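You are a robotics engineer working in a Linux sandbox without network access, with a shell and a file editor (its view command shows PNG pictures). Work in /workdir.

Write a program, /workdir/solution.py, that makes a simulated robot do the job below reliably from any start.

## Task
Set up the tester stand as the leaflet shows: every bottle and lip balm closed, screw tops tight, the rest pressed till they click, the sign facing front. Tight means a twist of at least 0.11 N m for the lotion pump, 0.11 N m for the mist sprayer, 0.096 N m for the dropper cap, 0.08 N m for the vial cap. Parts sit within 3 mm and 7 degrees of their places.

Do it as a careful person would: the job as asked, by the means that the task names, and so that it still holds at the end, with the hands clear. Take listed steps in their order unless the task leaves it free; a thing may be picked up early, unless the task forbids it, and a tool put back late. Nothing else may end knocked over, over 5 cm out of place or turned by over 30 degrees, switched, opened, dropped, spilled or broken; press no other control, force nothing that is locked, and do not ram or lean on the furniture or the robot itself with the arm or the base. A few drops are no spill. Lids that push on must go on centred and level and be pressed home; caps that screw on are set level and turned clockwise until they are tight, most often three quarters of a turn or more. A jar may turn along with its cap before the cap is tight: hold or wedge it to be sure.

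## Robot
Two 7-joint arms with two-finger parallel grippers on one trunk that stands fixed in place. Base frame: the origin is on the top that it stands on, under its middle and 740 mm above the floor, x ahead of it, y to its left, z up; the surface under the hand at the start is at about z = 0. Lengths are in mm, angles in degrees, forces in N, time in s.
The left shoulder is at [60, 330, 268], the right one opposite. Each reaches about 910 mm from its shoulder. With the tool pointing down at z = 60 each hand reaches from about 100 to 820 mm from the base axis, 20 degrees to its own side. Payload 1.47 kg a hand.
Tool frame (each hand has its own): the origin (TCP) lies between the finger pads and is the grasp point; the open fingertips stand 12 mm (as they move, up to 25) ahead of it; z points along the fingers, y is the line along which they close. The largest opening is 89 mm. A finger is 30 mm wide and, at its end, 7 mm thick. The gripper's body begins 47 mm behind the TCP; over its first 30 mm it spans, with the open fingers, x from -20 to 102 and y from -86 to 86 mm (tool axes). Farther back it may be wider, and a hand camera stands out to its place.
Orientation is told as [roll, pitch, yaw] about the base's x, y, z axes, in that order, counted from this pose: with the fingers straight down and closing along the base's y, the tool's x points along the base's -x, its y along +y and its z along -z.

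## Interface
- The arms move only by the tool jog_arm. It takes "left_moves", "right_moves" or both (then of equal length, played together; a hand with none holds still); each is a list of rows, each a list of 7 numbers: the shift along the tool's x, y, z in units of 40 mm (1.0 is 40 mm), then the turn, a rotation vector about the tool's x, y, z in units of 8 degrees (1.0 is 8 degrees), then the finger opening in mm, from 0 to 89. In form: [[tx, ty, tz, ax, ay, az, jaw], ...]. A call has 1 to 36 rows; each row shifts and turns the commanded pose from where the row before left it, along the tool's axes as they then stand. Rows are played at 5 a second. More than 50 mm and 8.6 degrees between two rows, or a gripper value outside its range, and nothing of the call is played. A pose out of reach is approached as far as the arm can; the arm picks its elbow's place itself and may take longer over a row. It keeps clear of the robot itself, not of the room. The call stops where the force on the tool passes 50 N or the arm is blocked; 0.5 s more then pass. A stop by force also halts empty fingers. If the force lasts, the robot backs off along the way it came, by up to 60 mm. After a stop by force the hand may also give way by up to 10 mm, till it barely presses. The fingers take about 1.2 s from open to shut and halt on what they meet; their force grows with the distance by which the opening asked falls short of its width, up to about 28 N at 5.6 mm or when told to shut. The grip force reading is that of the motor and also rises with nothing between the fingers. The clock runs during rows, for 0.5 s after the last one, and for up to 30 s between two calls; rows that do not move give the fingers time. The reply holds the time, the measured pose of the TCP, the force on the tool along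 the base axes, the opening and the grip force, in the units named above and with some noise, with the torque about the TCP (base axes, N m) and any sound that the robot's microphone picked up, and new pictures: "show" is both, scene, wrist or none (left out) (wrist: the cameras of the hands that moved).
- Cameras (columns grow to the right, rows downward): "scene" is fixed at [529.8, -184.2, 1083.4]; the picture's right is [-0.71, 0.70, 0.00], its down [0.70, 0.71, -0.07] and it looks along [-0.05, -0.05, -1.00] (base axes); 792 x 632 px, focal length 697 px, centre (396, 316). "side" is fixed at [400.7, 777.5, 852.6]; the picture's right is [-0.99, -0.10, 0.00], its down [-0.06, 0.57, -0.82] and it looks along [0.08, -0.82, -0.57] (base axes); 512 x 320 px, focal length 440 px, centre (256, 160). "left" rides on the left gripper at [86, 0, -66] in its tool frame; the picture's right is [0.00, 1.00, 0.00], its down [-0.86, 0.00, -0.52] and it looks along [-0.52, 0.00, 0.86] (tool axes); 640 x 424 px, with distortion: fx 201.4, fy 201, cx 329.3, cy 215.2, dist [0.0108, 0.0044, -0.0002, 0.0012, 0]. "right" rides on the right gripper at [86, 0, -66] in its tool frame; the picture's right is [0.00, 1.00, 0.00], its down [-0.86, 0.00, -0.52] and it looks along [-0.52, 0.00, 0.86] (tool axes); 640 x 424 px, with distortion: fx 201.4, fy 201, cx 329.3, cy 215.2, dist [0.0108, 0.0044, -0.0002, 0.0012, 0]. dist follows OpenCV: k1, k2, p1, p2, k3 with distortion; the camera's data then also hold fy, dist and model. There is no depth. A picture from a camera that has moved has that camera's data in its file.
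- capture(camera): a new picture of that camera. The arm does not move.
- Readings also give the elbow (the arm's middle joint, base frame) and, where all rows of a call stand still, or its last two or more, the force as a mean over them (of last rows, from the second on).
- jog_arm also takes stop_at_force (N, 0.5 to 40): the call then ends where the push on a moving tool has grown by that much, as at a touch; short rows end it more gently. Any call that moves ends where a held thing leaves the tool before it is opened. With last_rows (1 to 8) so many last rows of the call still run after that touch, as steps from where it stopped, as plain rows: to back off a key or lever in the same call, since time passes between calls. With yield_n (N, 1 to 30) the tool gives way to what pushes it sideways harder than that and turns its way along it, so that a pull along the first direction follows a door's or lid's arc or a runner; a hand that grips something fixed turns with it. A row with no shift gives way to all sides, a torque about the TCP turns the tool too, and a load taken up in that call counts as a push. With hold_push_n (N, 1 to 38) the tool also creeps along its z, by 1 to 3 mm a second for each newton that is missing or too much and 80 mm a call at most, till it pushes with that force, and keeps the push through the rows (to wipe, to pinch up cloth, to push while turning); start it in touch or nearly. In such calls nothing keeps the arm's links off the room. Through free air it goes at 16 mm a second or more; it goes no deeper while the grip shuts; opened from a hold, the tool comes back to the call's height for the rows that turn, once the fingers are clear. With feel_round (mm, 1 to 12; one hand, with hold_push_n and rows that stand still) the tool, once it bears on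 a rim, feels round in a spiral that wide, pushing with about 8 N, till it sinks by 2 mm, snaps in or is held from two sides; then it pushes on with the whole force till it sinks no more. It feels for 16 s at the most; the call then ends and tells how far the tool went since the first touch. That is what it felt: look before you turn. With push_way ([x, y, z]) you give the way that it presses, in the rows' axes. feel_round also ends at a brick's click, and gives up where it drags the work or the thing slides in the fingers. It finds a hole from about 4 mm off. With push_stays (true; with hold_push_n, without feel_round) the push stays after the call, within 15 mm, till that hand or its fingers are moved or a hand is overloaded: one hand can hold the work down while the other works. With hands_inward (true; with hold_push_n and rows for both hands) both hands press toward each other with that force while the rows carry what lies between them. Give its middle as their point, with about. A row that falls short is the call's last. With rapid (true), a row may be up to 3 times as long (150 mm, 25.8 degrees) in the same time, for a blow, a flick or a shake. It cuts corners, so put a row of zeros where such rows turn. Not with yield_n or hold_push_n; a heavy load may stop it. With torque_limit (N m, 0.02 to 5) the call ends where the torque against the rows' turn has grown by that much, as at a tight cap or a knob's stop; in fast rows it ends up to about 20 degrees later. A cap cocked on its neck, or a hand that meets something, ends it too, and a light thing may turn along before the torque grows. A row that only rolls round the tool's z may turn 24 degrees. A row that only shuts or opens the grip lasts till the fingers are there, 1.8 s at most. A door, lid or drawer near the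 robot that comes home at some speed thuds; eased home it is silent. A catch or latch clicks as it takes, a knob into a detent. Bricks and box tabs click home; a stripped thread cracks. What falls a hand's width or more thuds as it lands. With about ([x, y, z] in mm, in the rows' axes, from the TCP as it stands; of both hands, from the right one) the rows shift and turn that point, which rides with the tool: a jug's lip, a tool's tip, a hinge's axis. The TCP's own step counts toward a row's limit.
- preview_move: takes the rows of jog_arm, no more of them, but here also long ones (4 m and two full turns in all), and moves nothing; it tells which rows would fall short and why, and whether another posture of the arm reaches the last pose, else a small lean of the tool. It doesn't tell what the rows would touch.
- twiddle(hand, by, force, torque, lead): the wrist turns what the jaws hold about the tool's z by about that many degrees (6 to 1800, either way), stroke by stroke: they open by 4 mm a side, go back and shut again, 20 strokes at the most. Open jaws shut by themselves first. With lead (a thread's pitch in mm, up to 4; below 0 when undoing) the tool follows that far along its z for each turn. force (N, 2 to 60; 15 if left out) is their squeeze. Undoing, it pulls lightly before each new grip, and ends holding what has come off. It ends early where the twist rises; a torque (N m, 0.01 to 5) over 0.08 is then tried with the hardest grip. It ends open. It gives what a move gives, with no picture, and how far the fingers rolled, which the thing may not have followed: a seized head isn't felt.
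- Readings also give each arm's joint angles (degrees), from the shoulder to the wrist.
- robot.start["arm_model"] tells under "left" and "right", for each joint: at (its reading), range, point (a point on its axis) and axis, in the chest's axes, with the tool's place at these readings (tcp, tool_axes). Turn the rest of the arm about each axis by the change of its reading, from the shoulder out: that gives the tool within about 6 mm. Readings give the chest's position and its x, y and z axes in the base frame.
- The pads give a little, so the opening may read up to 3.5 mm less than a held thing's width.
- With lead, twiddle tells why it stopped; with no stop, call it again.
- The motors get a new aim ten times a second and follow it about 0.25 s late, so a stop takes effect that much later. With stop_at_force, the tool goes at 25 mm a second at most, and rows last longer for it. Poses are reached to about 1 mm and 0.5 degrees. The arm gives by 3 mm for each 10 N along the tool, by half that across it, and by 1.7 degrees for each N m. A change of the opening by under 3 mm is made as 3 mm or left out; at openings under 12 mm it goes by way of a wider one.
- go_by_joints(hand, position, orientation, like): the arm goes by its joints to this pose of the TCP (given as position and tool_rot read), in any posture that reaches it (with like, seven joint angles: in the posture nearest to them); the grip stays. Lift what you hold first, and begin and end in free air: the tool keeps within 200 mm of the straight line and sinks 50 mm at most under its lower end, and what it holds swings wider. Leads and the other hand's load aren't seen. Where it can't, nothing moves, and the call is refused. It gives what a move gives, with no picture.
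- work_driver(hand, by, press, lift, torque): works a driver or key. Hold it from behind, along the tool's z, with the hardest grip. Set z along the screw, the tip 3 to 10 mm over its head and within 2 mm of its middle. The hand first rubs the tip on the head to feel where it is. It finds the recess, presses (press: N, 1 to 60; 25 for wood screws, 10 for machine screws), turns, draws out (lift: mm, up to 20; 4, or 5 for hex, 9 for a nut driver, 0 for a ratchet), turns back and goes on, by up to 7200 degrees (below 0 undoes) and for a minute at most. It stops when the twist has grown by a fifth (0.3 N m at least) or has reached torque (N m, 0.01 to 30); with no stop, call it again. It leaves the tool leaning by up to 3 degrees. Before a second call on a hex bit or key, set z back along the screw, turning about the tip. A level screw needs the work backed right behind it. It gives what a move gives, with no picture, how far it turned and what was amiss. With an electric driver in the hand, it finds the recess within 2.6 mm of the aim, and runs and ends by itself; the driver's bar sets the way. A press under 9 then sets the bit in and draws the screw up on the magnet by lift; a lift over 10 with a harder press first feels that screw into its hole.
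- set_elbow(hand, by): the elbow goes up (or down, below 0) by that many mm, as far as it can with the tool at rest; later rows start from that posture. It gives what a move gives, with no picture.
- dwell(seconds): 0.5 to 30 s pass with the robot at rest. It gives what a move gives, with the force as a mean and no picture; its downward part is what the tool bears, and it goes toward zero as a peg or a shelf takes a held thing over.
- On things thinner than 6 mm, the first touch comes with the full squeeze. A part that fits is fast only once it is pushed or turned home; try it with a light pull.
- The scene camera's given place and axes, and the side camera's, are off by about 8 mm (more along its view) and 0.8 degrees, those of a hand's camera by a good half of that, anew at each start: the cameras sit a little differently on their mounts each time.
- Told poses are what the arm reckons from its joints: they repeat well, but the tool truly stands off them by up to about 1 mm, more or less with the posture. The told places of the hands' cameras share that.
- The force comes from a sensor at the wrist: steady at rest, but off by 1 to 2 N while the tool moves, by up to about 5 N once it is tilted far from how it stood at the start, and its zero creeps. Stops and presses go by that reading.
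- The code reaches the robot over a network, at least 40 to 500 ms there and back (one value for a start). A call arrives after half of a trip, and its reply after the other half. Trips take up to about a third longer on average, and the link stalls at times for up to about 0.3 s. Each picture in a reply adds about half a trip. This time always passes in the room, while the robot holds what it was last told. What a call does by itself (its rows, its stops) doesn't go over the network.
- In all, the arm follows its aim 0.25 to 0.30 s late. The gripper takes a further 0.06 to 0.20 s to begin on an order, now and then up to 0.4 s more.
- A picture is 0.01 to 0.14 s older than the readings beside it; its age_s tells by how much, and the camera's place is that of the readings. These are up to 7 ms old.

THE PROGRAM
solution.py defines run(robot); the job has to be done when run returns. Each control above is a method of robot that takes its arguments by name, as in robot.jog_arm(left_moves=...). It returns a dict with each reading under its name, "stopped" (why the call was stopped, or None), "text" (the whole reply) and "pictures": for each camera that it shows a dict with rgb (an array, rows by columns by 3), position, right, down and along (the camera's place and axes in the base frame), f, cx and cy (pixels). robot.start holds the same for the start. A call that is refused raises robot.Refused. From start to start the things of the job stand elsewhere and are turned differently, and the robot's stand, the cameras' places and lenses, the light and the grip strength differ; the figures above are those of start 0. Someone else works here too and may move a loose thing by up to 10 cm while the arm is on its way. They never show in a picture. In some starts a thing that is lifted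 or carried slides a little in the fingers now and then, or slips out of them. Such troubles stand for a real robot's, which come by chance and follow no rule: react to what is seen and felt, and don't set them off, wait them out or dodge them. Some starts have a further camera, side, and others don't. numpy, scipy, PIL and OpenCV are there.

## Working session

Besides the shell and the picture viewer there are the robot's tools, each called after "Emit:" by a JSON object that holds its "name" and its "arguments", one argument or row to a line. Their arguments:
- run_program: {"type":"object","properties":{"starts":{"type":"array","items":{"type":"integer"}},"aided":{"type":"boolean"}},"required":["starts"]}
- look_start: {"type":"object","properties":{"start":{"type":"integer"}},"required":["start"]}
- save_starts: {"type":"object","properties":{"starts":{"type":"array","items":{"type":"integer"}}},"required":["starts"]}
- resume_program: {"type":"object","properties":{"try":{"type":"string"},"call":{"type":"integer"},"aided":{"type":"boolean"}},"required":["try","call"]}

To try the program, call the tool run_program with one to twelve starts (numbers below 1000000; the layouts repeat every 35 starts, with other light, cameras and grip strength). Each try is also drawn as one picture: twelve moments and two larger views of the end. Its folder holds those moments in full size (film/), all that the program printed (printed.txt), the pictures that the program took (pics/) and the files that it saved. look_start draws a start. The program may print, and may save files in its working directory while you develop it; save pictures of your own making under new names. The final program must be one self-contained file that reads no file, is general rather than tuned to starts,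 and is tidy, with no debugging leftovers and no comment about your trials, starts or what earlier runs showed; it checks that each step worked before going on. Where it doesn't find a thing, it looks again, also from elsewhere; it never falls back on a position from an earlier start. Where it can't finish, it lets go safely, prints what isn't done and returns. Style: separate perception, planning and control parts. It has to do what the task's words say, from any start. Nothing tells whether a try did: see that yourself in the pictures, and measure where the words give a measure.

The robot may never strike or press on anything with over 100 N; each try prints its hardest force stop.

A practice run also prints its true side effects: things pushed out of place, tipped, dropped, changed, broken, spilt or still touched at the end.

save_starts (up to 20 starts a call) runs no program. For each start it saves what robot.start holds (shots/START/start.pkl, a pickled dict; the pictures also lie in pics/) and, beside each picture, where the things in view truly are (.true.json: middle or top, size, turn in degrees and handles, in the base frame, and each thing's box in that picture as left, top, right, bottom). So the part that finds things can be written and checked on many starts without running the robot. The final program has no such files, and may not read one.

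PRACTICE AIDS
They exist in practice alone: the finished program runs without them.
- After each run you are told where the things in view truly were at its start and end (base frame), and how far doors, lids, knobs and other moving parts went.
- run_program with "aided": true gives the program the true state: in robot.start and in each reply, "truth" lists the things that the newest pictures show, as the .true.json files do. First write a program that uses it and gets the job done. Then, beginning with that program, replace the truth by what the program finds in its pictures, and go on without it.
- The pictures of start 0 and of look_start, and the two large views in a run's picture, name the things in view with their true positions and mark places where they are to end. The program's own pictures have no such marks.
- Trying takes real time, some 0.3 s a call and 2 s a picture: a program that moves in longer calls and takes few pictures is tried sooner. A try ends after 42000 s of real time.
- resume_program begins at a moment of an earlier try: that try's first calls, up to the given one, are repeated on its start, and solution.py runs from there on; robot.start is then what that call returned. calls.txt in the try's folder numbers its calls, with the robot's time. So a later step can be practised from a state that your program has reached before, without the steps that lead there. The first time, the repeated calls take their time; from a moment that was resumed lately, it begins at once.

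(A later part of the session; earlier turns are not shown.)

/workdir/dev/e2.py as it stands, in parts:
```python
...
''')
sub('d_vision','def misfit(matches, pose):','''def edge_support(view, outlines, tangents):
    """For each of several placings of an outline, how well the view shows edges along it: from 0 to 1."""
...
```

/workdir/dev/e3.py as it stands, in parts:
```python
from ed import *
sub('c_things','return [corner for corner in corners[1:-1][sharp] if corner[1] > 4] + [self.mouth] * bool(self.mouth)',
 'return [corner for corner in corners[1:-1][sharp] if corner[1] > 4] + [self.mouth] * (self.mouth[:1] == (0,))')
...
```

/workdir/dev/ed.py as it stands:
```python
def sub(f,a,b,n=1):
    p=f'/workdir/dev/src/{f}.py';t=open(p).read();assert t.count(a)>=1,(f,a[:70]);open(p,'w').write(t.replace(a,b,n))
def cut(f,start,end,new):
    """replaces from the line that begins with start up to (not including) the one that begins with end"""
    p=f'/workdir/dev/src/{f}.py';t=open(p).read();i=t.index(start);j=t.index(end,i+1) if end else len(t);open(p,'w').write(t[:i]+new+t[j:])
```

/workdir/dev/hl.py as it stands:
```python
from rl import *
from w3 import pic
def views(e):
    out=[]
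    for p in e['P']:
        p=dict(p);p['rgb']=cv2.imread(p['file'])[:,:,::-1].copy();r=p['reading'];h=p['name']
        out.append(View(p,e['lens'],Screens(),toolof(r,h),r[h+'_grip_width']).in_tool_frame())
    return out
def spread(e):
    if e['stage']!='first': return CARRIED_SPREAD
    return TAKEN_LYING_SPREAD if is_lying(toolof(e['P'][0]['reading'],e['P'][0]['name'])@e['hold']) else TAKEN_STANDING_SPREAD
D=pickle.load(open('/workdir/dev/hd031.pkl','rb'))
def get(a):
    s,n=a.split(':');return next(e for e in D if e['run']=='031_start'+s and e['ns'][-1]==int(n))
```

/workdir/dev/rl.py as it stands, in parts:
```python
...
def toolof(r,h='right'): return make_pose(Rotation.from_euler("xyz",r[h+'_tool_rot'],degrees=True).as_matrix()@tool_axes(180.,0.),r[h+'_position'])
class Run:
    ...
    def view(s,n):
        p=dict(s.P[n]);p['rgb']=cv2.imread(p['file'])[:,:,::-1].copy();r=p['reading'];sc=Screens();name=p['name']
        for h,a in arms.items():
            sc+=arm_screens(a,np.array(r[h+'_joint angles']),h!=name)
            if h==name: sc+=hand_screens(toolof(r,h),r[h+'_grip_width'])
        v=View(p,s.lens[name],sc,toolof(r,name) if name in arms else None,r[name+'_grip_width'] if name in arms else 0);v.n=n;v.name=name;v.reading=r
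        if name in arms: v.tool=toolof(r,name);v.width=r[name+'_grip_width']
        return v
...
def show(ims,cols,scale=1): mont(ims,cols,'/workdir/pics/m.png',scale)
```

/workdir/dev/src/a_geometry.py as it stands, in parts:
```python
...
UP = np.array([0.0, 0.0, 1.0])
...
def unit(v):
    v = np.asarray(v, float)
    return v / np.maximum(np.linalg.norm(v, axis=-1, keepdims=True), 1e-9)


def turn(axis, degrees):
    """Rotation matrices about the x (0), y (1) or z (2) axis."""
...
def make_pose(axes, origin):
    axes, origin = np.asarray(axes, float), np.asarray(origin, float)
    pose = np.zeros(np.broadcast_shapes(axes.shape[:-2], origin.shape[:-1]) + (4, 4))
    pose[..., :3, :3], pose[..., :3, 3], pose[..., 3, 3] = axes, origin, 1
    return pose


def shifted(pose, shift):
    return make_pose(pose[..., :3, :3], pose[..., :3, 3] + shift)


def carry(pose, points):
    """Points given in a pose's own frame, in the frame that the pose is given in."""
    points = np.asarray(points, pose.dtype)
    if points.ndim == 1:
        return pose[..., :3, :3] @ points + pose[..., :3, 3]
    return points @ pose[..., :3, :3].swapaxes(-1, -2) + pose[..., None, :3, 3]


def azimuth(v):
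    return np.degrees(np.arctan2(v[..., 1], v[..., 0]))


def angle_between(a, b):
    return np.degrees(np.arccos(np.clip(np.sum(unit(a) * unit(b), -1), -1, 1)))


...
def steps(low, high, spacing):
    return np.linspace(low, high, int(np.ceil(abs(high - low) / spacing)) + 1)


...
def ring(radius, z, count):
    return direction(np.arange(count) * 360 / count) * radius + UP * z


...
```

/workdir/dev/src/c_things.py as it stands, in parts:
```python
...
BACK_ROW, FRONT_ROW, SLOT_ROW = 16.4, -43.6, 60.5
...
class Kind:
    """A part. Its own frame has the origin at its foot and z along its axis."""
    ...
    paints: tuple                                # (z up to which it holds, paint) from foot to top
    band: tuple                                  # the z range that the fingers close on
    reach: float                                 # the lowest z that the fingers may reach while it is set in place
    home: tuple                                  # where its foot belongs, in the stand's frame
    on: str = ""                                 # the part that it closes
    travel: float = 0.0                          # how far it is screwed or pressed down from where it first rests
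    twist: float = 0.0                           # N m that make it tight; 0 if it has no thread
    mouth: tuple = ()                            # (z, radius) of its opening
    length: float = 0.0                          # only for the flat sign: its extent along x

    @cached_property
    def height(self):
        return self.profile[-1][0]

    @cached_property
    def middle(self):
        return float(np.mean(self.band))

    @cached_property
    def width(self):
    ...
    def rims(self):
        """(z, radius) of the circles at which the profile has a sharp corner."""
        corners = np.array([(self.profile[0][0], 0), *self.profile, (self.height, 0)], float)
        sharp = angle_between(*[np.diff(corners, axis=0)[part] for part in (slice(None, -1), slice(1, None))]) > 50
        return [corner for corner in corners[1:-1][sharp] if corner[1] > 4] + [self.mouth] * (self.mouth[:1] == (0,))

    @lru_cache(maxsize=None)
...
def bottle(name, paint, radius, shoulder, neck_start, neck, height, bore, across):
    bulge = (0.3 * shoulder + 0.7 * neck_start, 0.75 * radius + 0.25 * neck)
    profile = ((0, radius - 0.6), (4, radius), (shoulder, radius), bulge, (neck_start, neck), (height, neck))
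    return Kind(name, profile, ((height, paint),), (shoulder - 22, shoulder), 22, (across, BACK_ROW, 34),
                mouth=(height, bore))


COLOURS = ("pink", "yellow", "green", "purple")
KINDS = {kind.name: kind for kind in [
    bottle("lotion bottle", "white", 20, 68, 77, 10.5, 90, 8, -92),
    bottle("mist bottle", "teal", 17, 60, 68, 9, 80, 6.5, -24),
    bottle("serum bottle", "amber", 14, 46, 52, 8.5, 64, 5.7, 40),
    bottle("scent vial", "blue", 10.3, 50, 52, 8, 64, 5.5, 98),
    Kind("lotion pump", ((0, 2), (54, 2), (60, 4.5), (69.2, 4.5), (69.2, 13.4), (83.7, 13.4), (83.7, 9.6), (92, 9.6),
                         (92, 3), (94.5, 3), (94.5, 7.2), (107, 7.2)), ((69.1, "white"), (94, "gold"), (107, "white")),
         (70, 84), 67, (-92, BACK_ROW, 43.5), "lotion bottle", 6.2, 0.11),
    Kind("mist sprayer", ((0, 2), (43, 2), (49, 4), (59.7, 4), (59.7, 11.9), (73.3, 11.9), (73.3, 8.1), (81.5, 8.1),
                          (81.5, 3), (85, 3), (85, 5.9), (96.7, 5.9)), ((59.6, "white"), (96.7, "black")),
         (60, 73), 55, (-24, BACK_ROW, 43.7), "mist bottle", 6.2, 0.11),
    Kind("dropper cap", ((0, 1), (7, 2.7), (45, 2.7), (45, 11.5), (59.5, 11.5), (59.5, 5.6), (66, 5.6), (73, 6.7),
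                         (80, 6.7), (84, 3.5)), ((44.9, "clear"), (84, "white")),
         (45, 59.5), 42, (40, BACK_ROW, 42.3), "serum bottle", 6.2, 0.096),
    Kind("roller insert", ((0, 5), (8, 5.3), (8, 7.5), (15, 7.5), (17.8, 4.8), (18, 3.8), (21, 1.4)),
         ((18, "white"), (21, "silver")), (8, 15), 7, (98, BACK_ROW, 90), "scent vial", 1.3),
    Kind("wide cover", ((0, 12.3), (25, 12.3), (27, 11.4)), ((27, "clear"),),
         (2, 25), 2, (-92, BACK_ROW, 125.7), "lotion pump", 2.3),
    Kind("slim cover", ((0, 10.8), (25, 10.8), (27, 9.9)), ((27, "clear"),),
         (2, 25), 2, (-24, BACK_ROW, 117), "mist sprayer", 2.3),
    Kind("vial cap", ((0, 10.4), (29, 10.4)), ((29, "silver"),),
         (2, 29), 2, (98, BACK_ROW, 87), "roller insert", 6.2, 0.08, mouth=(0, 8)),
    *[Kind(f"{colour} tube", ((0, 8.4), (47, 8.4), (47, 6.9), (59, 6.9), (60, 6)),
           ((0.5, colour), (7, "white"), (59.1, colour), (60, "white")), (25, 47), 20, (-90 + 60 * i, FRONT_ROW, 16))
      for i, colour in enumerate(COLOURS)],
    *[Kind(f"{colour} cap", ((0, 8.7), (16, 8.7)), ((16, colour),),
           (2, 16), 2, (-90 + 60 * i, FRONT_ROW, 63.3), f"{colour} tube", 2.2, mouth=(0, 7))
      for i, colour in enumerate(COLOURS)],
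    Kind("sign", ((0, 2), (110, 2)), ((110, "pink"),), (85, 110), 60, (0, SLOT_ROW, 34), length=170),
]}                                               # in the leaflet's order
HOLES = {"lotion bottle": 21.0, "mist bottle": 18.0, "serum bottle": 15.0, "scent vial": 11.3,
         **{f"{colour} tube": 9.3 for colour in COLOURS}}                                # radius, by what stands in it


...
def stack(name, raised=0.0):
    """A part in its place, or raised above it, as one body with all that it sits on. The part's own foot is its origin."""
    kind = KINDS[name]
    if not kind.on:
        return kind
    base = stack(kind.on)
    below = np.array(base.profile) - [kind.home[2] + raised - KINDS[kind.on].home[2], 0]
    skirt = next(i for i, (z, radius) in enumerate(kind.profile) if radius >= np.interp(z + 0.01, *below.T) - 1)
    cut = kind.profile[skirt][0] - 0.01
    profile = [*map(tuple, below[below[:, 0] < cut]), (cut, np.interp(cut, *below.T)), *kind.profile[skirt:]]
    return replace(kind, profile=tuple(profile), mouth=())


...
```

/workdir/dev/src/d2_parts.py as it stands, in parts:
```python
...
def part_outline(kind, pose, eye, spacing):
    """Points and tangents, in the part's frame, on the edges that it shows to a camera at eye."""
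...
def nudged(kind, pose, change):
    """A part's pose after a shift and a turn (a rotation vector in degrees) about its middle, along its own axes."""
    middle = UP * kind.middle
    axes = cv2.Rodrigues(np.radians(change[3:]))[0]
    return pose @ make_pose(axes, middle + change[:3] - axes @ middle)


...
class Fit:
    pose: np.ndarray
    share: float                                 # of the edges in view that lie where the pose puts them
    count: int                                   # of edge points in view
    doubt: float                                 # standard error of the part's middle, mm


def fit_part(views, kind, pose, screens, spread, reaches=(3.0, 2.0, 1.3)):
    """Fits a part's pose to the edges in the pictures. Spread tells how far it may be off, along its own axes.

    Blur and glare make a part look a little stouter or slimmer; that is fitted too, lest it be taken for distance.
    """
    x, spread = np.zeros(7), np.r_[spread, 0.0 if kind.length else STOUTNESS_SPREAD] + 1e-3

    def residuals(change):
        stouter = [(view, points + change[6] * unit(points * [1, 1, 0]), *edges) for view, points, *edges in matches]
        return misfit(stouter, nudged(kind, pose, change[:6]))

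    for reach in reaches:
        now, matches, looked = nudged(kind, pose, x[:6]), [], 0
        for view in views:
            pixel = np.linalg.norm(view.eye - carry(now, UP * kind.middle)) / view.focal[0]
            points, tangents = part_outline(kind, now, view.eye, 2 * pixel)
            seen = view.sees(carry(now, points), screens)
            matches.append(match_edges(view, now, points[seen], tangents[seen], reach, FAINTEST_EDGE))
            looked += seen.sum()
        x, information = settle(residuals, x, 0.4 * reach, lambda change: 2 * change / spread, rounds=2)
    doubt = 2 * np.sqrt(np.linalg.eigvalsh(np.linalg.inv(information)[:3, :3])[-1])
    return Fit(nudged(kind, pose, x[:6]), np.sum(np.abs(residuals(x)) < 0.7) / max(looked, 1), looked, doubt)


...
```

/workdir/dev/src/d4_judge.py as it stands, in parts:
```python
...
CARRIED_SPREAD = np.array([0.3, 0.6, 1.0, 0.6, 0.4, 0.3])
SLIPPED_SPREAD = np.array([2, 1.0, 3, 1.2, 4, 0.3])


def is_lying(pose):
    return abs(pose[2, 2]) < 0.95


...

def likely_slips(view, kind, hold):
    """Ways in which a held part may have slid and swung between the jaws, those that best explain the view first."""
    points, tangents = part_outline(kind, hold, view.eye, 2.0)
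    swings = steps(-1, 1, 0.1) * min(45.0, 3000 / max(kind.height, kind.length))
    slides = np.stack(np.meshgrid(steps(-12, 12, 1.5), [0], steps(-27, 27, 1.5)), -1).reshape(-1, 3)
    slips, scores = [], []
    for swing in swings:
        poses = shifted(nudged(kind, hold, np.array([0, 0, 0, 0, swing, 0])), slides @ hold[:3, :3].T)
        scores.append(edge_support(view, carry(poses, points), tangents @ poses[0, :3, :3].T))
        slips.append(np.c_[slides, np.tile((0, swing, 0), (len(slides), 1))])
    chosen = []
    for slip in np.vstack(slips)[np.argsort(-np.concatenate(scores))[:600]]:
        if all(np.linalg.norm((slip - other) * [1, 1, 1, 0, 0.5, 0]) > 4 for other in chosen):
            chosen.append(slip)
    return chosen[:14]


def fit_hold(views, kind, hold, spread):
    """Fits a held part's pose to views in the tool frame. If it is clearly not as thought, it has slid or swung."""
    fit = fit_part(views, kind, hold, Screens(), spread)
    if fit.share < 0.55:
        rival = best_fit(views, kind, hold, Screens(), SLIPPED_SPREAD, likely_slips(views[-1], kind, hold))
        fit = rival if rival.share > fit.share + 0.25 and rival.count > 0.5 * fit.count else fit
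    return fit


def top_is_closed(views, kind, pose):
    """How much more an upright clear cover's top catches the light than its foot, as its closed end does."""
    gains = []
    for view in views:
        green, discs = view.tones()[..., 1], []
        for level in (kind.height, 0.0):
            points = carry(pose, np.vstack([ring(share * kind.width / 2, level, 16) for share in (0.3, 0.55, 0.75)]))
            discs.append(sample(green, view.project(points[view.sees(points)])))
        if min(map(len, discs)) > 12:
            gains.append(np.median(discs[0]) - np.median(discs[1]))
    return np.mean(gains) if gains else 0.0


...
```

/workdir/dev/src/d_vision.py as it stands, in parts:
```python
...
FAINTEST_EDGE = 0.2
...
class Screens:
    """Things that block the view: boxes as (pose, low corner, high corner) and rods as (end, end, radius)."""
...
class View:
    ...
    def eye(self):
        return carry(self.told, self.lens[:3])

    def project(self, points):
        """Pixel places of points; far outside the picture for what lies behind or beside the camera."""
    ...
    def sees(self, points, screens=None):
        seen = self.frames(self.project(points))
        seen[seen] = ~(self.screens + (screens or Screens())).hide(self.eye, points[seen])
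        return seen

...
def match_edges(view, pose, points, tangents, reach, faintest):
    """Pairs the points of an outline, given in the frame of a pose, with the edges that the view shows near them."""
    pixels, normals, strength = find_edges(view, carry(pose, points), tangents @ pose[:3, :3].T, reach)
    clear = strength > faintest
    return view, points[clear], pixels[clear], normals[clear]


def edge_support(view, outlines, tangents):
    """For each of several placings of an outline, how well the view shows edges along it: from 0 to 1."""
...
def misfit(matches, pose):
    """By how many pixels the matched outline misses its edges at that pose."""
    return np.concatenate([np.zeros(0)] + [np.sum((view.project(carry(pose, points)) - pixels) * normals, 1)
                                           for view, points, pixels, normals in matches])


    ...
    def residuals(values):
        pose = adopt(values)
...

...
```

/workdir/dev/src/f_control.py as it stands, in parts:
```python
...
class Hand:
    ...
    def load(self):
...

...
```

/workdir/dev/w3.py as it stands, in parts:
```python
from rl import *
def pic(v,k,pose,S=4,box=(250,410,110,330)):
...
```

View /workdir/pics/m.png

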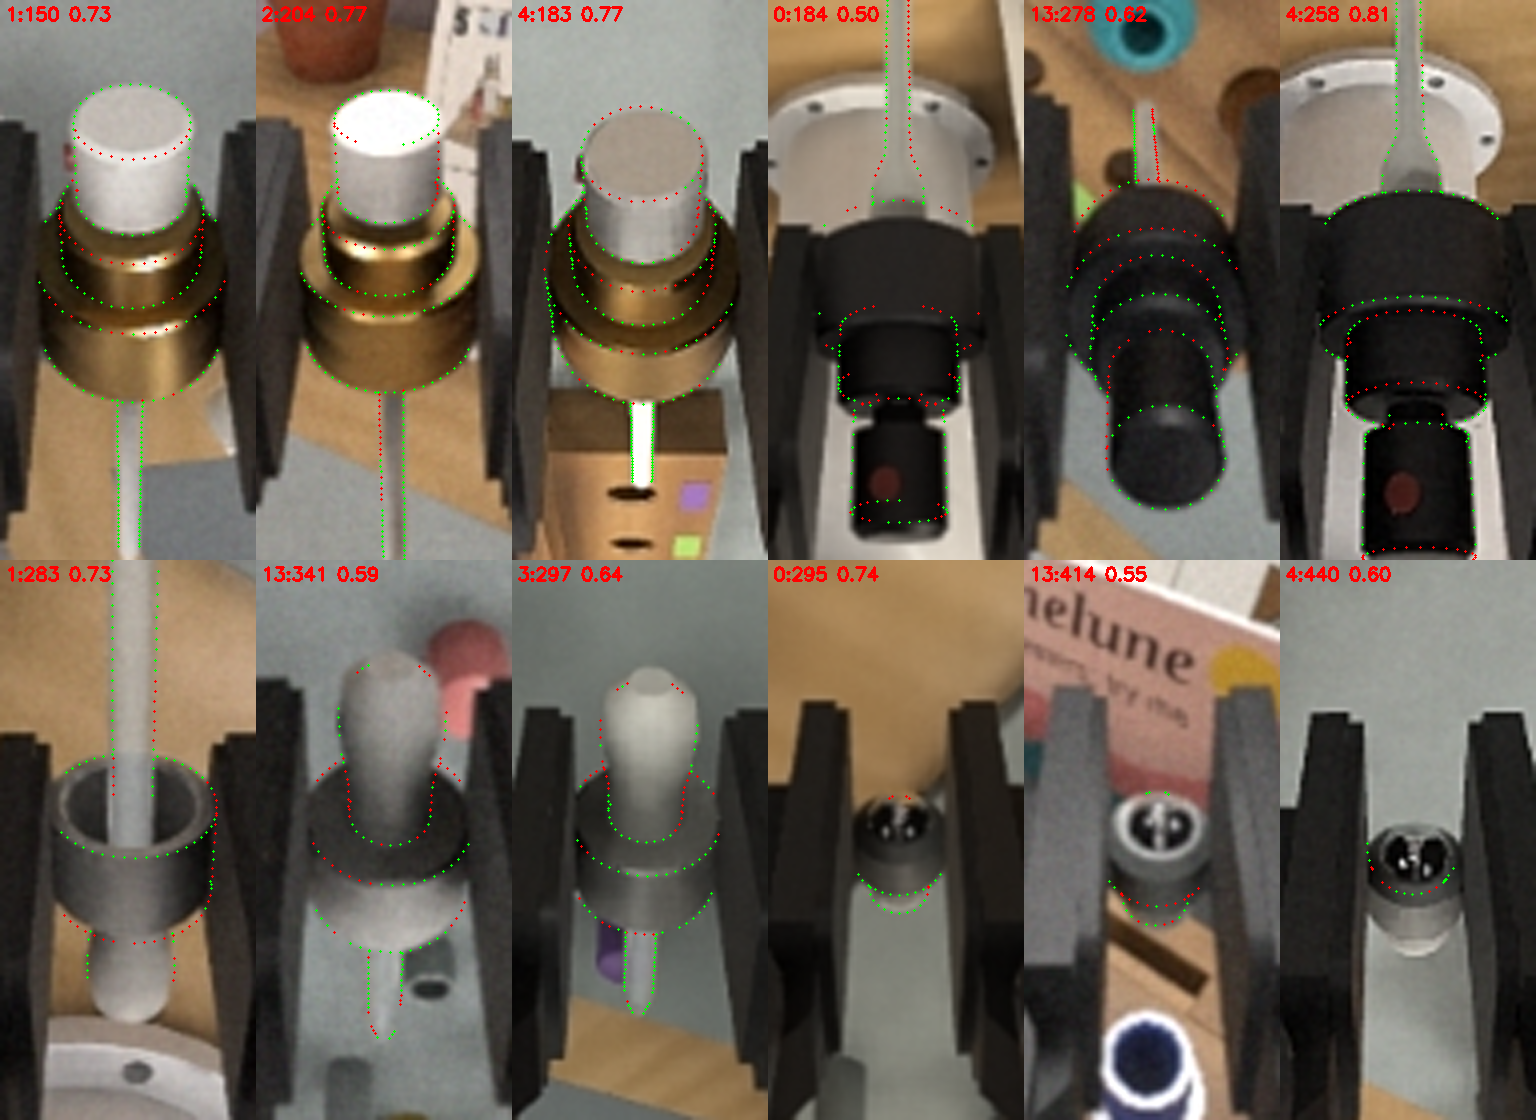

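```bash
cd /workdir/dev; cat ed.py; grep -n "\.rims\|\.mouth\|\.paints" src/*.py | cut -c1-170
python - <<'E'
from ed import *
sub('c_things','''        """(z, radius) of the circles at which the profile has a sharp corner."""
        corners = np.array([(self.profile[0][0], 0), *self.profile, (self.height, 0)], float)
        sharp = angle_between(*[np.diff(corners, axis=0)[part] for part in (slice(None, -1), slice(1, None))]) > 50
        return [corner for corner in corners[1:-1][sharp] if corner[1] > 4] + [self.mouth] * (self.mouth[:1] == (0,))
''','''        """(z, radius) of the circles at which the profile has a sharp corner, or a ring shows for another reason."""
        corners = np.array([(self.profile[0][0], 0), *self.profile, (self.height, 0)], float)
        sharp = angle_between(*[np.diff(corners, axis=0)[part] for part in (slice(None, -1), slice(1, None))]) > 50
        return [corner for corner in corners[1:-1][sharp] if corner[1] > 4] + list(self.rings)
''')
sub('c_things','''    length: float = 0.0  ''','''    rings: tuple = ()                            # (z, radius) of further circles that show as edges
    length: float = 0.0  ''')
sub('c_things','''(8, 15), 7, (98, BACK_ROW, 90), "scent vial", 1.3),''','''(8, 15), 7, (98, BACK_ROW, 90.2), "scent vial", 1.1,
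         rings=((15, 7.5), (18, 4.3))),''')
sub('c_things','''0.08, mouth=(0, 8)),''','''0.08, mouth=(0, 8), rings=((0, 8),)),''')
sub('c_things','''(25, 47), 20, (-90 + 60 * i, FRONT_ROW, 16))''','''(25, 47), 20, (-90 + 60 * i, FRONT_ROW, 16),
           rings=((7, 8.4), (59, 6.9)))''')
sub('c_things','''2.2, mouth=(0, 7))''','''2.2, mouth=(0, 7), rings=((0, 7),))''')
sub('c_things','''return replace(kind, profile=tuple(profile), mouth=())''','''return replace(kind, profile=tuple(profile), rings=tuple(ring for ring in kind.rings if ring[0] > cut + 1))''')
E
cat > y6.py <<'E'
"""bundle refinement of a kind's profile"""
from hl import *
import sys
def groups(vals):
    g=[0]
    for a,b in zip(vals,vals[1:]): g.append(g[-1]+(abs(a-b)>1e-6))
    return np.array(g)
for name in sys.argv[1:]:
    name=name.replace('_',' ');es=[e for e in D if e['kind'].endswith(name) and e['stage'] in('first','bring','aim') and not (name=='cap' and e['kind'].split()[0] in('vial','dropper'))]
    es=es[::max(1,len(es)//45)];k=KINDS[es[0]['kind']];V=[views(e) for e in es]
    prof=np.array(k.profile,float);rings=np.array(k.rings,float).reshape(-1,2);gz,gr=groups(prof[:,0]),groups(prof[:,1]);nz,nr=gz.max()+1,gr.max()+1
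    N=nz+nr+2*len(rings);tot=np.zeros(N);p0,r0=prof.copy(),rings.copy()
    for it in range(4):
        k=replace(k,profile=tuple(map(tuple,prof)),rings=tuple(map(tuple,rings)));H=np.zeros((N,N));b=np.zeros(N);sh=[]
        for e,vs in zip(es,V):
            sp=np.array([1,1,0.5,1.2,1.2,0.1]);f=fit_part(vs,k,e['hold'],Screens(),sp);sh.append(f.share)
            if f.share<0.42: continue
            Js,Es=[],[]
            for v in vs:
                p,t=part_outline(k,f.pose,v.eye,1.0);s=v.sees(carry(f.pose,p));m=match_edges(v,f.pose,p[s],t[s],2.0,FAINTEST_EDGE);p=m[1];err=misfit([m],f.pose)
                rad=unit(p*[1,1,0]);jz=(misfit([(v,p+UP*0.1,*m[2:])],f.pose)-err)/0.1;jr=(misfit([(v,p+rad*0.1,*m[2:])],f.pose)-err)/0.1
                J=np.zeros((len(p),N+5));zr=np.c_[p[:,2],np.hypot(p[:,0],p[:,1])]
                for i,q in enumerate(zr):
                    d=np.linalg.norm(rings-q,axis=1) if len(rings) else [1]
                    if min(d)<1e-4: j=int(np.argmin(d));J[i,nz+nr+2*j]=jz[i];J[i,nz+nr+2*j+1]=jr[i];continue
                    a,c=prof[:-1],prof[1:];tt=np.clip(np.sum((q-a)*(c-a),1)/np.sum((c-a)**2,1),0,1);j=np.linalg.norm(a+tt[:,None]*(c-a)-q,axis=1).argmin()
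                    for jj,w in((j,1-tt[j]),(j+1,tt[j])): J[i,gz[jj]]+=w*jz[i];J[i,nz+gr[jj]]+=w*jr[i]
                for c in range(5): J[:,N+c]=(misfit([m],nudged(k,f.pose,np.eye(6)[c]*0.1))-err)/0.1
                Js.append(J);Es.append(err)
            J,err=np.vstack(Js),np.concatenate(Es);w=1/(1+(err/0.8)**2)/4;A=(J*w[:,None]).T@J;g=(J*w[:,None]).T@err
            d=np.linalg.inv(e['hold'])@f.pose;x=np.r_[carry(d,UP*k.middle)-UP*k.middle,Rotation.from_matrix(d[:3,:3]).as_rotvec(degrees=True)][:5];P=1/sp[:5]**2
            A[N:,N:]+=np.diag(P);g[N:]+=P*x;K=A[:N,N:]@np.linalg.inv(A[N:,N:]);H+=A[:N,:N]-K@A[N:,:N];b+=g[:N]-K@g[N:]
        st=-np.linalg.solve(H+2*np.eye(N),b+2*tot)*1.3;tot+=st
        prof=p0+np.c_[tot[gz],tot[nz+gr]];rings=r0+tot[nz+nr:].reshape(-1,2)
        print(name,len(es),f'share {np.mean(sh):.3f} low {np.percentile(sh,15):.2f}')
    print('  ',[tuple(x) for x in prof.round(1).tolist()],rings.round(1).tolist())
E
time python y6.py cap tube roller_insert vial_cap lotion_pump mist_sprayer dropper_cap wide_cover slim_cover lotion_bottle mist_bottle serum_bottle scent_vial | awk '/share/{c++; if(c%4==1||c%4==0)print; next}1'
```

```text
def sub(f,a,b,n=1):
    p=f'/workdir/dev/src/{f}.py';t=open(p).read();assert t.count(a)>=1,(f,a[:70]);open(p,'w').write(t.replace(a,b,n))
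def cut(f,start,end,new):
    """replaces from the line that begins with start up to (not including) the one that begins with end"""
    p=f'/workdir/dev/src/{f}.py';t=open(p).read();i=t.index(start);j=t.index(end,i+1) if end else len(t);open(p,'w').write(t[:i]+new+t[j:])
src/c_things.py:51:        return self.paints[-1][1] == "clear"
src/c_things.py:76:        return [corner for corner in corners[1:-1][sharp] if corner[1] > 4] + [self.mouth] * (self.mouth[:1] == (0,))
src/d2_parts.py:25:    edges = [circle_outline(UP * z, radius, int(2 * np.pi * radius / spacing) + 4) for z, radius in kind.rims]
src/d3_search.py:100:    levels, names = zip(*kind.paints)
src/d3_search.py:103:        paint[(skin[:, 2] == kind.mouth[0]) & (np.hypot(*skin[:, :2].T) < kind.mouth[1])] = LAYERS.index("black")
src/d3_search.py:285:        for (low, _), (high, paint) in zip([(0, ""), *kind.paints], kind.paints):
src/d3_search.py:290:        paint = next(name for level, name in kind.paints if level >= kind.middle)
src/d4_judge.py:75:    if kind.paints[0][1] == "silver":
src/g_scout.py:111:        sides = (0, 90, 180) if kind.height < 35 and kind.paints[0][1] in GREYS else (0, 180)
cap 63 share 0.676 low 0.56
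cap 63 share 0.762 low 0.59
   [(-1.0, 8.6), (16.3, 8.6)] [[0.0, 7.0]]
tube 48 share 0.678 low 0.58
tube 48 share 0.706 low 0.59
   [(1.3, 8.4), (46.7, 8.4), (46.7, 6.7), (59.0, 6.7), (60.0, 6.0)] [[7.7, 8.5], [59.1, 6.7]]
roller insert 29 share 0.690 low 0.59
roller insert 29 share 0.794 low 0.65
   [(0.7, 5.2), (7.6, 5.3), (7.6, 7.5), (14.7, 7.5), (17.5, 4.5), (17.8, 3.5), (21.1, 1.6)] [[14.8, 7.5], [16.8, 4.3]]
vial cap 32 share 0.731 low 0.60
vial cap 32 share 0.748 low 0.65
   [(-0.1, 10.2), (28.9, 10.2)] [[-0.0, 8.2]]
lotion pump 30 share 0.669 low 0.57
lotion pump 30 share 0.751 low 0.65
   [(-0.0, 1.9), (53.5, 1.9), (59.6, 4.6), (69.1, 4.6), (69.1, 13.3), (83.5, 13.3), (83.5, 9.6), (92.5, 9.6), (92.5, 3.0), (94.5, 3.0), (94.5, 7.6), (105.9, 7.6)] []
mist sprayer 24 share 0.721 low 0.60
mist sprayer 24 share 0.734 low 0.62
   [(-0.0, 2.0), (43.4, 2.0), (49.3, 4.2), (59.5, 4.2), (59.5, 11.7), (73.6, 11.7), (73.6, 8.2), (81.5, 8.2), (81.5, 3.5), (84.8, 3.5), (84.8, 5.8), (96.5, 5.8)] []
dropper cap 20 share 0.661 low 0.59
dropper cap 20 share 0.806 low 0.68
   [(-0.0, 1.1), (7.2, 3.0), (44.7, 3.0), (44.7, 11.4), (58.3, 11.4), (58.3, 5.6), (67.0, 5.6), (73.7, 6.6), (81.1, 6.6), (84.3, 3.9)] []
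wide cover 51 share 0.680 low 0.55
wide cover 51 share 0.768 low 0.65
   [(0.2, 12.3), (25.0, 12.3), (26.8, 11.9)] []
slim cover 38 share 0.676 low 0.56
slim cover 38 share 0.682 low 0.52
   [(0.1, 10.9), (25.0, 10.9), (26.8, 10.3)] []
lotion bottle 24 share 0.740 low 0.68
lotion bottle 24 share 0.810 low 0.72
   [(0.8, 19.5), (4.0, 19.5), (67.3, 19.5), (74.1, 17.2), (77.4, 10.3), (89.5, 10.3)] []
mist bottle 24 share 0.809 low 0.71
mist bottle 24 share 0.851 low 0.74
   [(-0.3, 16.3), (4.0, 16.5), (60.8, 16.5), (65.4, 14.5), (68.2, 8.8), (80.1, 8.8)] []
serum bottle 26 share 0.856 low 0.80
serum bottle 26 share 0.866 low 0.81
   [(0.8, 13.8), (4.0, 13.9), (46.1, 13.9), (50.1, 12.3), (52.0, 8.5), (63.8, 8.5)] []
scent vial 26 share 0.748 low 0.63
scent vial 26 share 0.730 low 0.61
   [(0.9, 10.2), (4.0, 10.2), (50.0, 10.2), (51.6, 10.2), (51.7, 8.1), (63.9, 8.1)] []
real	0m47.175s
user	0m46.404s
sys	0m0.358s
```

```bash
cd /workdir; ls runs/031_start1 | head -20; ls runs/031_start1/film | head -30; python - <<'E'
import json,glob
t=json.load(open(glob.glob('/workdir/shots/0/pics/*scene*.true.json')[0]))
for x in (t if isinstance(t,list) else t.get('things',t)): print(x.get('name'),x.get('size'))
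E
```

```text
calls.txt
film
film.png
out.txt
pics
pics.pkl
printed.txt
solution.py
00_0s.png
01_80s.png
02_130s.png
03_206s.png
04_333s.png
05_526s.png
06_812s.png
07_1001s.png
08_1234s.png
09_1519s.png
10_1879s.png
11_2239s.png
lotion bottle [40.0, 40.0, 90.0]
mist bottle [34.0, 34.0, 80.0]
serum bottle [28.0, 28.0, 64.0]
scent vial [21.0, 21.0, 64.0]
lip balm tube [17.0, 17.0, 60.0]
lip balm tube [17.0, 17.0, 60.0]
lip balm tube [17.0, 17.0, 60.0]
lip balm tube [17.0, 17.0, 60.0]
header sign [170.0, 4.0, 110.0]
lotion pump [27.0, 27.0, 107.0]
wide clear cover [25.0, 25.0, 27.0]
mist sprayer [24.0, 24.0, 97.0]
slim clear cover [22.0, 22.0, 27.0]
dropper cap [23.0, 23.0, 84.0]
roller insert [15.0, 15.0, 21.0]
vial cap [21.0, 21.0, 29.0]
```

```bash
cd /workdir/dev; python - <<'E'
from ed import *
cut('c_things','COLOURS = (','HOLES = {','''COLOURS = ("pink", "yellow", "green", "purple")
KINDS = {kind.name: kind for kind in [
    bottle("lotion bottle", "white", 19.7, 67.5, 77.3, 10.3, 89.7, 8, -92),
    bottle("mist bottle", "teal", 16.7, 60.5, 68, 8.8, 80, 6.5, -24),
    bottle("serum bottle", "amber", 14, 46, 52, 8.5, 64, 5.7, 40),
    bottle("scent vial", "blue", 10.3, 50, 52, 8, 64, 5.5, 98),
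    Kind("lotion pump", ((0, 2), (53.5, 2), (59.6, 4.6), (69.2, 4.6), (69.2, 13.3), (83.5, 13.3), (83.5, 9.6),
                         (92.5, 9.6), (92.5, 3), (94.5, 3), (94.5, 7.6), (106.2, 7.6)),
         ((69.1, "white"), (94, "gold"), (106.2, "white")), (70, 83.5), 67, (-92, BACK_ROW, 43.5), "lotion bottle",
         6.2, 0.11),
    Kind("mist sprayer", ((0, 2), (43.4, 2), (49.3, 4.2), (59.6, 4.2), (59.6, 11.8), (73.5, 11.8), (73.5, 8.2),
                          (81.5, 8.2), (81.5, 3.3), (84.8, 3.3), (84.8, 5.8), (96.6, 5.8)),
         ((59.5, "white"), (96.6, "black")), (60, 73.5), 55, (-24, BACK_ROW, 43.7), "mist bottle", 6.2, 0.11),
    Kind("dropper cap", ((0, 1.1), (7.2, 2.9), (44.8, 2.9), (44.8, 11.4), (58.4, 11.4), (58.4, 5.6), (67, 5.6),
                         (73.7, 6.6), (81, 6.6), (84.2, 3.8)), ((44.7, "clear"), (84.2, "white")),
         (45, 58.4), 42, (40, BACK_ROW, 43), "serum bottle", 6.2, 0.096, rings=((84.2, 3.8),)),
    Kind("roller insert", ((0, 5), (7.7, 5.3), (7.7, 7.5), (14.8, 7.5), (17.5, 4.5), (17.8, 3.6), (21, 1.5)),
         ((17.8, "white"), (21, "silver")), (7.7, 14.8), 7, (98, BACK_ROW, 90.2), "scent vial", 1.1,
         rings=((14.8, 7.5), (16.9, 4.3))),
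    Kind("wide cover", ((0, 12.3), (25, 12.3), (26.9, 11.8)), ((26.9, "clear"),),
         (2, 25), 2, (-92, BACK_ROW, 127.5), "lotion pump", 1.2),
    Kind("slim cover", ((0, 10.85), (25, 10.85), (26.9, 10.3)), ((26.9, "clear"),),
         (2, 25), 2, (-24, BACK_ROW, 117.6), "mist sprayer", 1.1),
    Kind("vial cap", ((0, 10.3), (29, 10.3)), ((29, "silver"),),
         (2, 29), 2, (98, BACK_ROW, 86.5), "roller insert", 6.2, 0.08, mouth=(0, 8.2), rings=((0, 8.2),)),
    *[Kind(f"{colour} tube", ((0, 7.6), (1.2, 8.4), (46.7, 8.4), (46.7, 6.8), (59, 6.8), (60, 6)),
           ((0.5, colour), (7.5, "white"), (59.1, colour), (60, "white")), (25, 46.7), 20,
           (-90 + 60 * i, FRONT_ROW, 16), rings=((7.6, 8.4), (59, 6.8))) for i, colour in enumerate(COLOURS)],
    *[Kind(f"{colour} cap", ((0, 8.65), (17, 8.65)), ((17, colour),),
           (2, 17), 2, (-90 + 60 * i, FRONT_ROW, 62.7), f"{colour} tube", 1.2, mouth=(0, 7), rings=((0, 7),))
      for i, colour in enumerate(COLOURS)],
    Kind("sign", ((0, 2), (110, 2)), ((110, "pink"),), (85, 110), 60, (0, SLOT_ROW, 34), length=170),
]}                                               # in the leaflet's order
''')
sub('d2_parts','''            seen = view.sees(carry(now, points), screens)
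            matches.append(match_edges(view, now, points[seen], tangents[seen], reach, FAINTEST_EDGE))
            looked += seen.sum()
''','''            seen = view.distinct(carry(now, points), screens)
            matches.append(match_edges(view, now, points[seen], tangents[seen], reach, FAINTEST_EDGE))
            looked += len(seen)
''')
sub('d_vision','''    @cached_property
    def slopes(self):''','''    def distinct(self, points, screens):
        """The numbers of the points that are seen, but of only one where several fall together in the picture."""
        seen = np.flatnonzero(self.sees(points, screens))
        return seen[np.unique(self.project(points[seen]) // 1.5 @ (1, 4096), return_index=True)[1]]

    @cached_property
    def slopes(self):''')
cut('d4_judge','def likely_slips','def top_is_closed','''def likely_slips(view, kind, hold):
    """Ways in which a held part may have slid and swung between the jaws, those that best explain the view first."""
    points, tangents = part_outline(kind, hold, view.eye, 2.0)
    swings = steps(-1, 1, 0.2) * 15
    slides = np.stack(np.meshgrid(steps(-7.5, 7.5, 1.5), [0], steps(-12, 12, 1.2)), -1).reshape(-1, 3)
    slips, scores = [], []
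    for swing in swings:
        poses = shifted(nudged(kind, hold, np.array([0, 0, 0, 0, swing, 0])), slides @ hold[:3, :3].T)
        scores.append(edge_support(view, carry(poses, points), tangents @ poses[0, :3, :3].T))
        slips.append(np.c_[slides, np.tile((0, swing, 0), (len(slides), 1))])
    chosen, slips = [], np.vstack(slips)
    for slip in slips[np.argsort(0.5 * slips ** 2 @ SLIP_COST - np.concatenate(scores))[:300]]:
        if all(np.linalg.norm((slip - other) * [1, 1, 1, 0, 0.5, 0]) > 3 for other in chosen):
            chosen.append(slip)
    return chosen[:8]


def fit_hold(views, kind, hold, spread):
    """Fits a held part's pose to views in the tool frame. If it is clearly not as thought, it has slid or swung."""
    fit = fit_part(views, kind, hold, Screens(), spread)
    if fit.share > 0.6:
        return fit

    def merit(each):
        change = np.linalg.inv(hold) @ each.pose
        slip = np.r_[carry(change, UP * kind.middle) - UP * kind.middle, 0, azimuth(change[[2, 0, 1], 2]), 0]
        return each.share * min(each.count / max(fit.count, 1), 1) - np.sqrt(slip ** 2 @ SLIP_COST) * K[1]

    rivals = [fit_part(views, kind, nudged(kind, hold, slip), Screens(), SLIPPED_SPREAD)
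              for slip in likely_slips(views[-1], kind, hold)]
    rival = max(rivals, key=merit)
    global LAST; LAST = fit, rival, merit(rival)
    return rival if merit(rival) > fit.share + K[0] else fit
K=[0.15,0.5]


''')
sub('d4_judge','SLIPPED_SPREAD = np.array([2, 1.0, 3, 1.2, 4, 0.3])','SLIPPED_SPREAD = np.array([1.0, 0.8, 1.5, 1.0, 2, 0.3])\nSLIP_COST = np.array([0.03, 0.03, 0.02, 0, 0.012, 0]) ** 2           # for each square mm or degree')
E
cat > y7.py <<'E'
from hl import *
import sys,d4_judge,time
rng=np.random.default_rng(0);res=[];bad=False;t0=time.time()
for e in D:
    if e['stage']=='first': bad=False
    k=KINDS[e['kind']];x=[float(a) for a in re.findall(r'-?\d+\.\d*',e['line'])];big=np.linalg.norm(x[2:5])>2.5 or x[5]>4
    if not bad and e['stage']!='insert':
        vs=views(e);sp=spread(e);d4_judge.LAST=None;fit_hold(vs,k,e['hold'],sp);L=d4_judge.LAST
        f=L[0] if L else fit_part(vs,k,e['hold'],Screens(),sp);tag=f"{e['run'][9:]}:{e['ns'][-1]} {k.name} {e['stage']}"
        dist=lambda p:np.linalg.norm(carry(p,UP*np.array([[0],[k.height]]))-carry(f.pose,UP*np.array([[0],[k.height]])),axis=1)
        res.append(('true',tag,f.share,L and L[2]-f.share,L and dist(L[1].pose),0))
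        if rng.random()<0.5:
            down=-UP@toolof(e['P'][0]['reading'],e['P'][0]['name'])[:3,:3];down=unit(down*[1,0,1]);s=rng.uniform(3,8)
            h=shifted(nudged(k,f.pose,np.array([0,0,0,0,rng.normal(0,3),0])),-down*s);d4_judge.LAST=None;g=fit_hold(vs,k,h,sp);L=d4_judge.LAST
            res.append(('slip',tag,(L[0] if L else g).share,L and L[2]-L[0].share,L and dist(L[1].pose),dist((L[0] if L else g).pose)))
    bad|=big
pickle.dump(res,open('y7.pkl','wb'));print(time.time()-t0)
E
cat > y8.py <<'E'
import pickle,numpy as np
np.set_printoptions(precision=1,suppress=True)
res=pickle.load(open('y7.pkl','rb'));T=[r for r in res if r[0]=='true'];S=[r for r in res if r[0]=='slip']
print(len(T),'share',np.percentile([r[2] for r in T],[1,5,25,50])*100,len(S),np.percentile([r[2] for r in S],[5,25,50,75,95])*100)
for r in T:
    if r[3] and r[3]>0.05 and r[4].max()>1.5: print(r[1],f'{r[2]:.2f} +{r[3]:.2f}',r[4])
for th in(0.05,0.1,0.15,0.2):
    e=np.array([r[4].max() if r[3] and r[3]>th else r[5].max() for r in S]);print(th,'false',sum(bool(r[3] and r[3]>th and r[4].max()>1.5) for r in T),'slips: <1.5',(e<1.5).mean().round(2),'<3',(e<3).mean().round(2),'>9',(e>9).mean().round(2))
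E
python y7.py; python y8.py
```

```text
68.54004621505737
509 share [32.5 46.5 63.6 75. ] 244 [27.7 36.3 44.1 49.6 62.5]
0:184 mist sprayer first 0.49 +0.29 [8.6 3.6]
0:378 slim cover first 0.28 +0.54 [5.4 5.8]
0:421 vial cap first 0.55 +0.16 [2.5 0.8]
0:423 vial cap bring 0.51 +0.22 [0.7 2.2]
0:574 green tube bring 0.39 +0.24 [1.8 1.8]
0:664 pink cap aim 0.50 +0.37 [5.  5.3]
1:865 slim cover first 0.60 +0.20 [4.5 4.9]
1:872 slim cover aim 0.47 +0.07 [5.2 3.8]
1:876 slim cover bring 0.32 +0.34 [5.4 4.8]
1:1073 yellow tube bring 0.53 +0.14 [1.2 2.6]
1:1274 green cap bring 0.45 +0.26 [4.4 3.2]
1:1373 purple cap first 0.58 +0.22 [2.1 2.6]
13:190 lotion pump bring 0.53 +0.07 [2.1 3.6]
13:572 wide cover first 0.56 +0.13 [4.7 2.6]
13:1199 yellow tube bring 0.54 +0.10 [3.1 0.5]
13:1203 yellow tube aim 0.52 +0.06 [6.2 8. ]
13:1387 yellow cap aim 0.40 +0.34 [1.6 1.3]
13:1557 green cap first 0.30 +0.38 [2.1 1.1]
13:1565 green cap aim 0.38 +0.33 [4.  4.1]
13:1608 purple cap first 0.58 +0.27 [1.3 1.6]
13:1698 purple cap bring 0.43 +0.36 [2.4 2. ]
2:382 dropper cap first 0.58 +0.08 [2.  3.3]
2:651 vial cap first 0.44 +0.46 [5.2 5.8]
2:774 vial cap bring 0.48 +0.36 [1.4 1.8]
2:806 vial cap aim 0.58 +0.06 [5.1 5.5]
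2:872 pink tube first 0.52 +0.18 [4.5 4.7]
2:1066 yellow cap bring 0.49 +0.23 [3.1 4.5]
2:1070 yellow cap aim 0.47 +0.20 [2.9 2. ]
2:1300 yellow cap bring 0.53 +0.19 [1.6 1.5]
2:1437 green cap bring 0.41 +0.49 [1.5 1.2]
2:1441 green cap aim 0.50 +0.22 [3.9 4.3]
3:490 slim cover bring 0.52 +0.23 [5.5 3.8]
3:655 purple tube first 0.48 +0.24 [2.3 2.3]
3:657 purple tube bring 0.56 +0.22 [4.6 1.8]
3:686 pink cap first 0.48 +0.28 [1.3 1.7]
4:131 scent vial aim 0.59 +0.21 [1.  1.7]
4:436 roller insert bring 0.43 +0.44 [1.1 1.5]
5:82 mist bottle aim 0.36 +0.40 [3.6 3.6]
5:131 scent vial first 0.56 +0.26 [8.8 1.5]
5:134 scent vial bring 0.45 +0.32 [8.9 2.2]
5:599 slim cover bring 0.55 +0.27 [3.6 4.3]
5:606 slim cover bring 0.49 +0.11 [1.9 1.9]
5:829 green tube first 0.55 +0.13 [1.7 1.5]
5:893 pink cap aim 0.54 +0.12 [1.9 1.8]
5:978 yellow cap bring 0.60 +0.26 [2.1 1.8]
5:982 yellow cap aim 0.46 +0.20 [1.8 1.1]
8:155 lotion pump bring 0.56 +0.09 [2. 1.]
8:250 mist sprayer first 0.55 +0.18 [3.2 2.7]
8:256 mist sprayer aim 0.54 +0.16 [3.3 2. ]
8:429 roller insert first 0.55 +0.07 [3.  3.4]
8:518 slim cover first 0.53 +0.08 [5.4 2.5]
8:521 slim cover bring 0.46 +0.28 [0.8 2.1]
8:529 slim cover bring 0.38 +0.16 [1.8 1.8]
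8:813 green tube first 0.47 +0.13 [3.5 4.3]
8:848 purple tube aim 0.43 +0.07 [0.6 1.7]
8:913 yellow cap first 0.31 +0.45 [2.8 3.1]
8:959 green cap bring 0.39 +0.35 [1.8 1.8]
8:1051 sign aim 0.44 +0.08 [6.1 4. ]
0.05 false 58 slips: <1.5 0.33 <3 0.71 >9 0.02
0.1 false 47 slips: <1.5 0.32 <3 0.68 >9 0.03
0.15 false 41 slips: <1.5 0.3 <3 0.65 >9 0.02
0.2 false 33 slips: <1.5 0.29 <3 0.58 >9 0.02
```

```bash
cd /workdir/dev; python - <<'E'
from ed import *
cut('d4_judge','def likely_slips','def top_is_closed','''def likely_slips(view, kind, hold, ways):
    """Poses to which a held part may have slid, along one of the ways, and swung; those that explain the view first."""
    points, tangents = part_outline(kind, hold, view.eye, 2.0)
    slides = (np.array(ways)[:, None] * steps(0, 12, 0.8)[:, None]).reshape(-1, 3)
    poses, scores = [], []
    for swing in steps(-12, 12, 2.0):
        poses.append(shifted(nudged(kind, hold, np.array([0, 0, 0, 0, swing, 0])), slides))
        support = edge_support(view, carry(poses[-1], points), tangents @ poses[-1][0, :3, :3].T)
        scores.append(support - 0.004 * np.linalg.norm(slides, axis=1) - 0.004 * abs(swing))
    chosen = []
    for pose in np.vstack(poses)[np.argsort(-np.concatenate(scores))[:100]]:
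        if all(parting(kind, pose, other) > 2 for other in chosen):
            chosen.append(pose)
    return chosen[:5]


def parting(kind, a, b):
    """How far apart two poses put a part's ends."""
    ends = np.array([np.zeros(3), UP * kind.height])
    return np.linalg.norm(carry(a, ends) - carry(b, ends), axis=1).max()


def fit_hold(views, kind, hold, spread, ways):
    """Fits a held part's pose to views in the tool frame. If it is clearly not as thought, it has slid along a way."""
    fit = fit_part(views, kind, hold, Screens(), spread)
    if fit.near > K[2]:
        return fit

    def merit(each):
        return each.near * min(each.count / max(fit.count, 1), 1) - K[1] * parting(kind, each.pose, fit.pose)

    rival = max((fit_part(views, kind, pose, Screens(), SLIPPED_SPREAD)
                 for pose in likely_slips(views[-1], kind, hold, ways)), key=merit)
    global LAST; LAST = fit, rival, merit(rival)
    return rival if merit(rival) > fit.near + K[0] else fit
K=[0.15,0.005,0.85]


''')
cut('d4_judge','SLIPPED_SPREAD','\n\ndef is_lying','SLIPPED_SPREAD = np.array([0.5, 0.7, 0.7, 0.7, 1.2, 0.3])\n')
sub('d2_parts','''    count: int    ''','''    near: float                                  # the share that lies at least close to there
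    count: int    ''')
sub('d2_parts','''    return Fit(nudged(kind, pose, x[:6]), np.sum(np.abs(residuals(x)) < 0.7) / max(looked, 1), looked, doubt)''','''    share, near = (np.sum(np.abs(residuals(x)) < pixels) / max(looked, 1) for pixels in (0.7, 1.2))
    return Fit(nudged(kind, pose, x[:6]), share, near, looked, doubt)''')
E
cat > y7.py <<'E'
from hl import *
import sys,d4_judge,time
rng=np.random.default_rng(0);res=[];t0=time.time();prev=None
for e in D:
    k=KINDS[e['kind']];vs=views(e);sp=spread(e);down=unit((-UP@toolof(e['P'][0]['reading'],e['P'][0]['name'])[:3,:3])*[1,0,1])
    if e['stage']=='first': hold=e['hold'];ways=[down]+([hold[:3,2],-hold[:3,2]] if abs(hold[:3,2]@down)<0.9 else [])
    else:
        if prev['after'] is not None and e['hold'][:3,2]@prev['hold'][:3,2]<-0.5: hold=hold@make_pose(turn(1,180.),UP*k.height)
        ways=[down] if down@d0>0.96 else [down,unit(down+d0),d0]
    d0=down;prev=e
    d4_judge.LAST=None;g=fit_hold(vs,k,hold,sp,ways);L=d4_judge.LAST;f=L[0] if L else g;tag=f"{e['run'][9:]}:{e['ns'][-1]} {k.name} {e['stage']}"
    dist=lambda p:np.linalg.norm(carry(p,UP*np.array([[0],[k.height]]))-carry(f.pose,UP*np.array([[0],[k.height]])),axis=1)
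    res.append(('true',tag,f.near,L and L[2]-f.near,L and dist(L[1].pose),0));e['prior']=hold;e['primary']=f.pose;e['rival']=L and L[1].pose
    hold=g.pose;f=g
    if rng.random()<0.5:
        s=rng.uniform(3,8)
        h=shifted(nudged(k,f.pose,np.array([0,0,0,0,rng.normal(0,2),0])),-down*s);d4_judge.LAST=None;g=fit_hold(vs,k,h,sp,ways);L=d4_judge.LAST
        res.append(('slip',tag,(L[0] if L else g).near,L and L[2]-L[0].near,L and dist(L[1].pose),dist((L[0] if L else g).pose)))
pickle.dump(res,open('y7.pkl','wb'));pickle.dump(D,open('hd031.pkl','wb'));print(time.time()-t0)
E
sed -i 's/r\[3\]>0.05 and/r[3]>0.1 and/' y8.py; python y7.py; python y8.py
```

```text
62.113239765167236
616 share [59.1 70.6 84.3 90.7] 297 [39.3 53.  60.8 67.6 78.2]
0:184 mist sprayer first 0.66 +0.10 [10.2  4.7]
0:186 mist sprayer bring 0.66 +0.10 [7.5 3.5]
0:190 mist sprayer aim 0.66 +0.12 [10.1  4.6]
0:194 mist sprayer insert 0.55 +0.14 [8.8 4. ]
0:378 slim cover first 0.40 +0.49 [3.4 3.4]
0:664 pink cap aim 0.76 +0.16 [2.2 2.1]
1:868 slim cover bring 0.62 +0.21 [8.6 7.4]
1:1217 yellow cap first 0.54 +0.45 [1.4 1.6]
1:1272 green cap first 0.67 +0.21 [1.5 1.5]
13:1698 purple cap bring 0.64 +0.25 [2.  1.4]
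2:651 vial cap first 0.64 +0.24 [1.8 1.7]
3:490 slim cover bring 0.73 +0.12 [3.7 2.7]
3:655 purple tube first 0.71 +0.14 [2.4 2.4]
3:657 purple tube bring 0.81 +0.13 [1.8 1.8]
3:686 pink cap first 0.69 +0.20 [1.5 1.8]
3:726 yellow cap first 0.69 +0.24 [1.6 1.6]
5:82 mist bottle aim 0.46 +0.42 [3.6 3.6]
5:131 scent vial first 0.63 +0.33 [6.4 5.6]
5:530 wide cover bring 0.37 +0.15 [1.5 1.4]
5:599 slim cover bring 0.71 +0.20 [3.4 1.4]
5:606 slim cover bring 0.53 +0.19 [3.6 3.9]
8:67 mist bottle first 0.71 +0.18 [2.7 2.7]
8:250 mist sprayer first 0.77 +0.13 [6.  2.7]
8:256 mist sprayer aim 0.72 +0.15 [3.9 2.2]
8:518 slim cover first 0.67 +0.14 [3.6 2.7]
0.05 false 38 slips: <1.5 0.75 <3 0.9 >9 0.0
0.1 false 25 slips: <1.5 0.74 <3 0.88 >9 0.0
0.15 false 14 slips: <1.5 0.67 <3 0.79 >9 0.0
0.2 false 10 slips: <1.5 0.58 <3 0.67 >9 0.0
```

```bash
cd /workdir/dev; cat > y4.py <<'E'
from hl import *
import sys
ims=[]
for a in sys.argv[1:]:
    e=get(a);vs=views(e);k=KINDS[e['kind']]
    for p in(e['primary'],e['rival']):
        c=vs[-1].project(carry(e['primary'],UP*k.middle)).astype(int);y0=min(max(c[1]-55,0),424-110)
        im=pic(vs[-1],k,p,3,(c[0]-32,c[0]+32,y0,y0+110));cv2.putText(im,a,(5,20),0,0.6,(0,0,255),2);ims.append(im)
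show(ims,8)
E
python y4.py 0:184 0:378 0:664 1:868 1:1217 1:1272 13:1698 2:651 3:686 3:726 5:131 5:599
```

```text
(no output)
```

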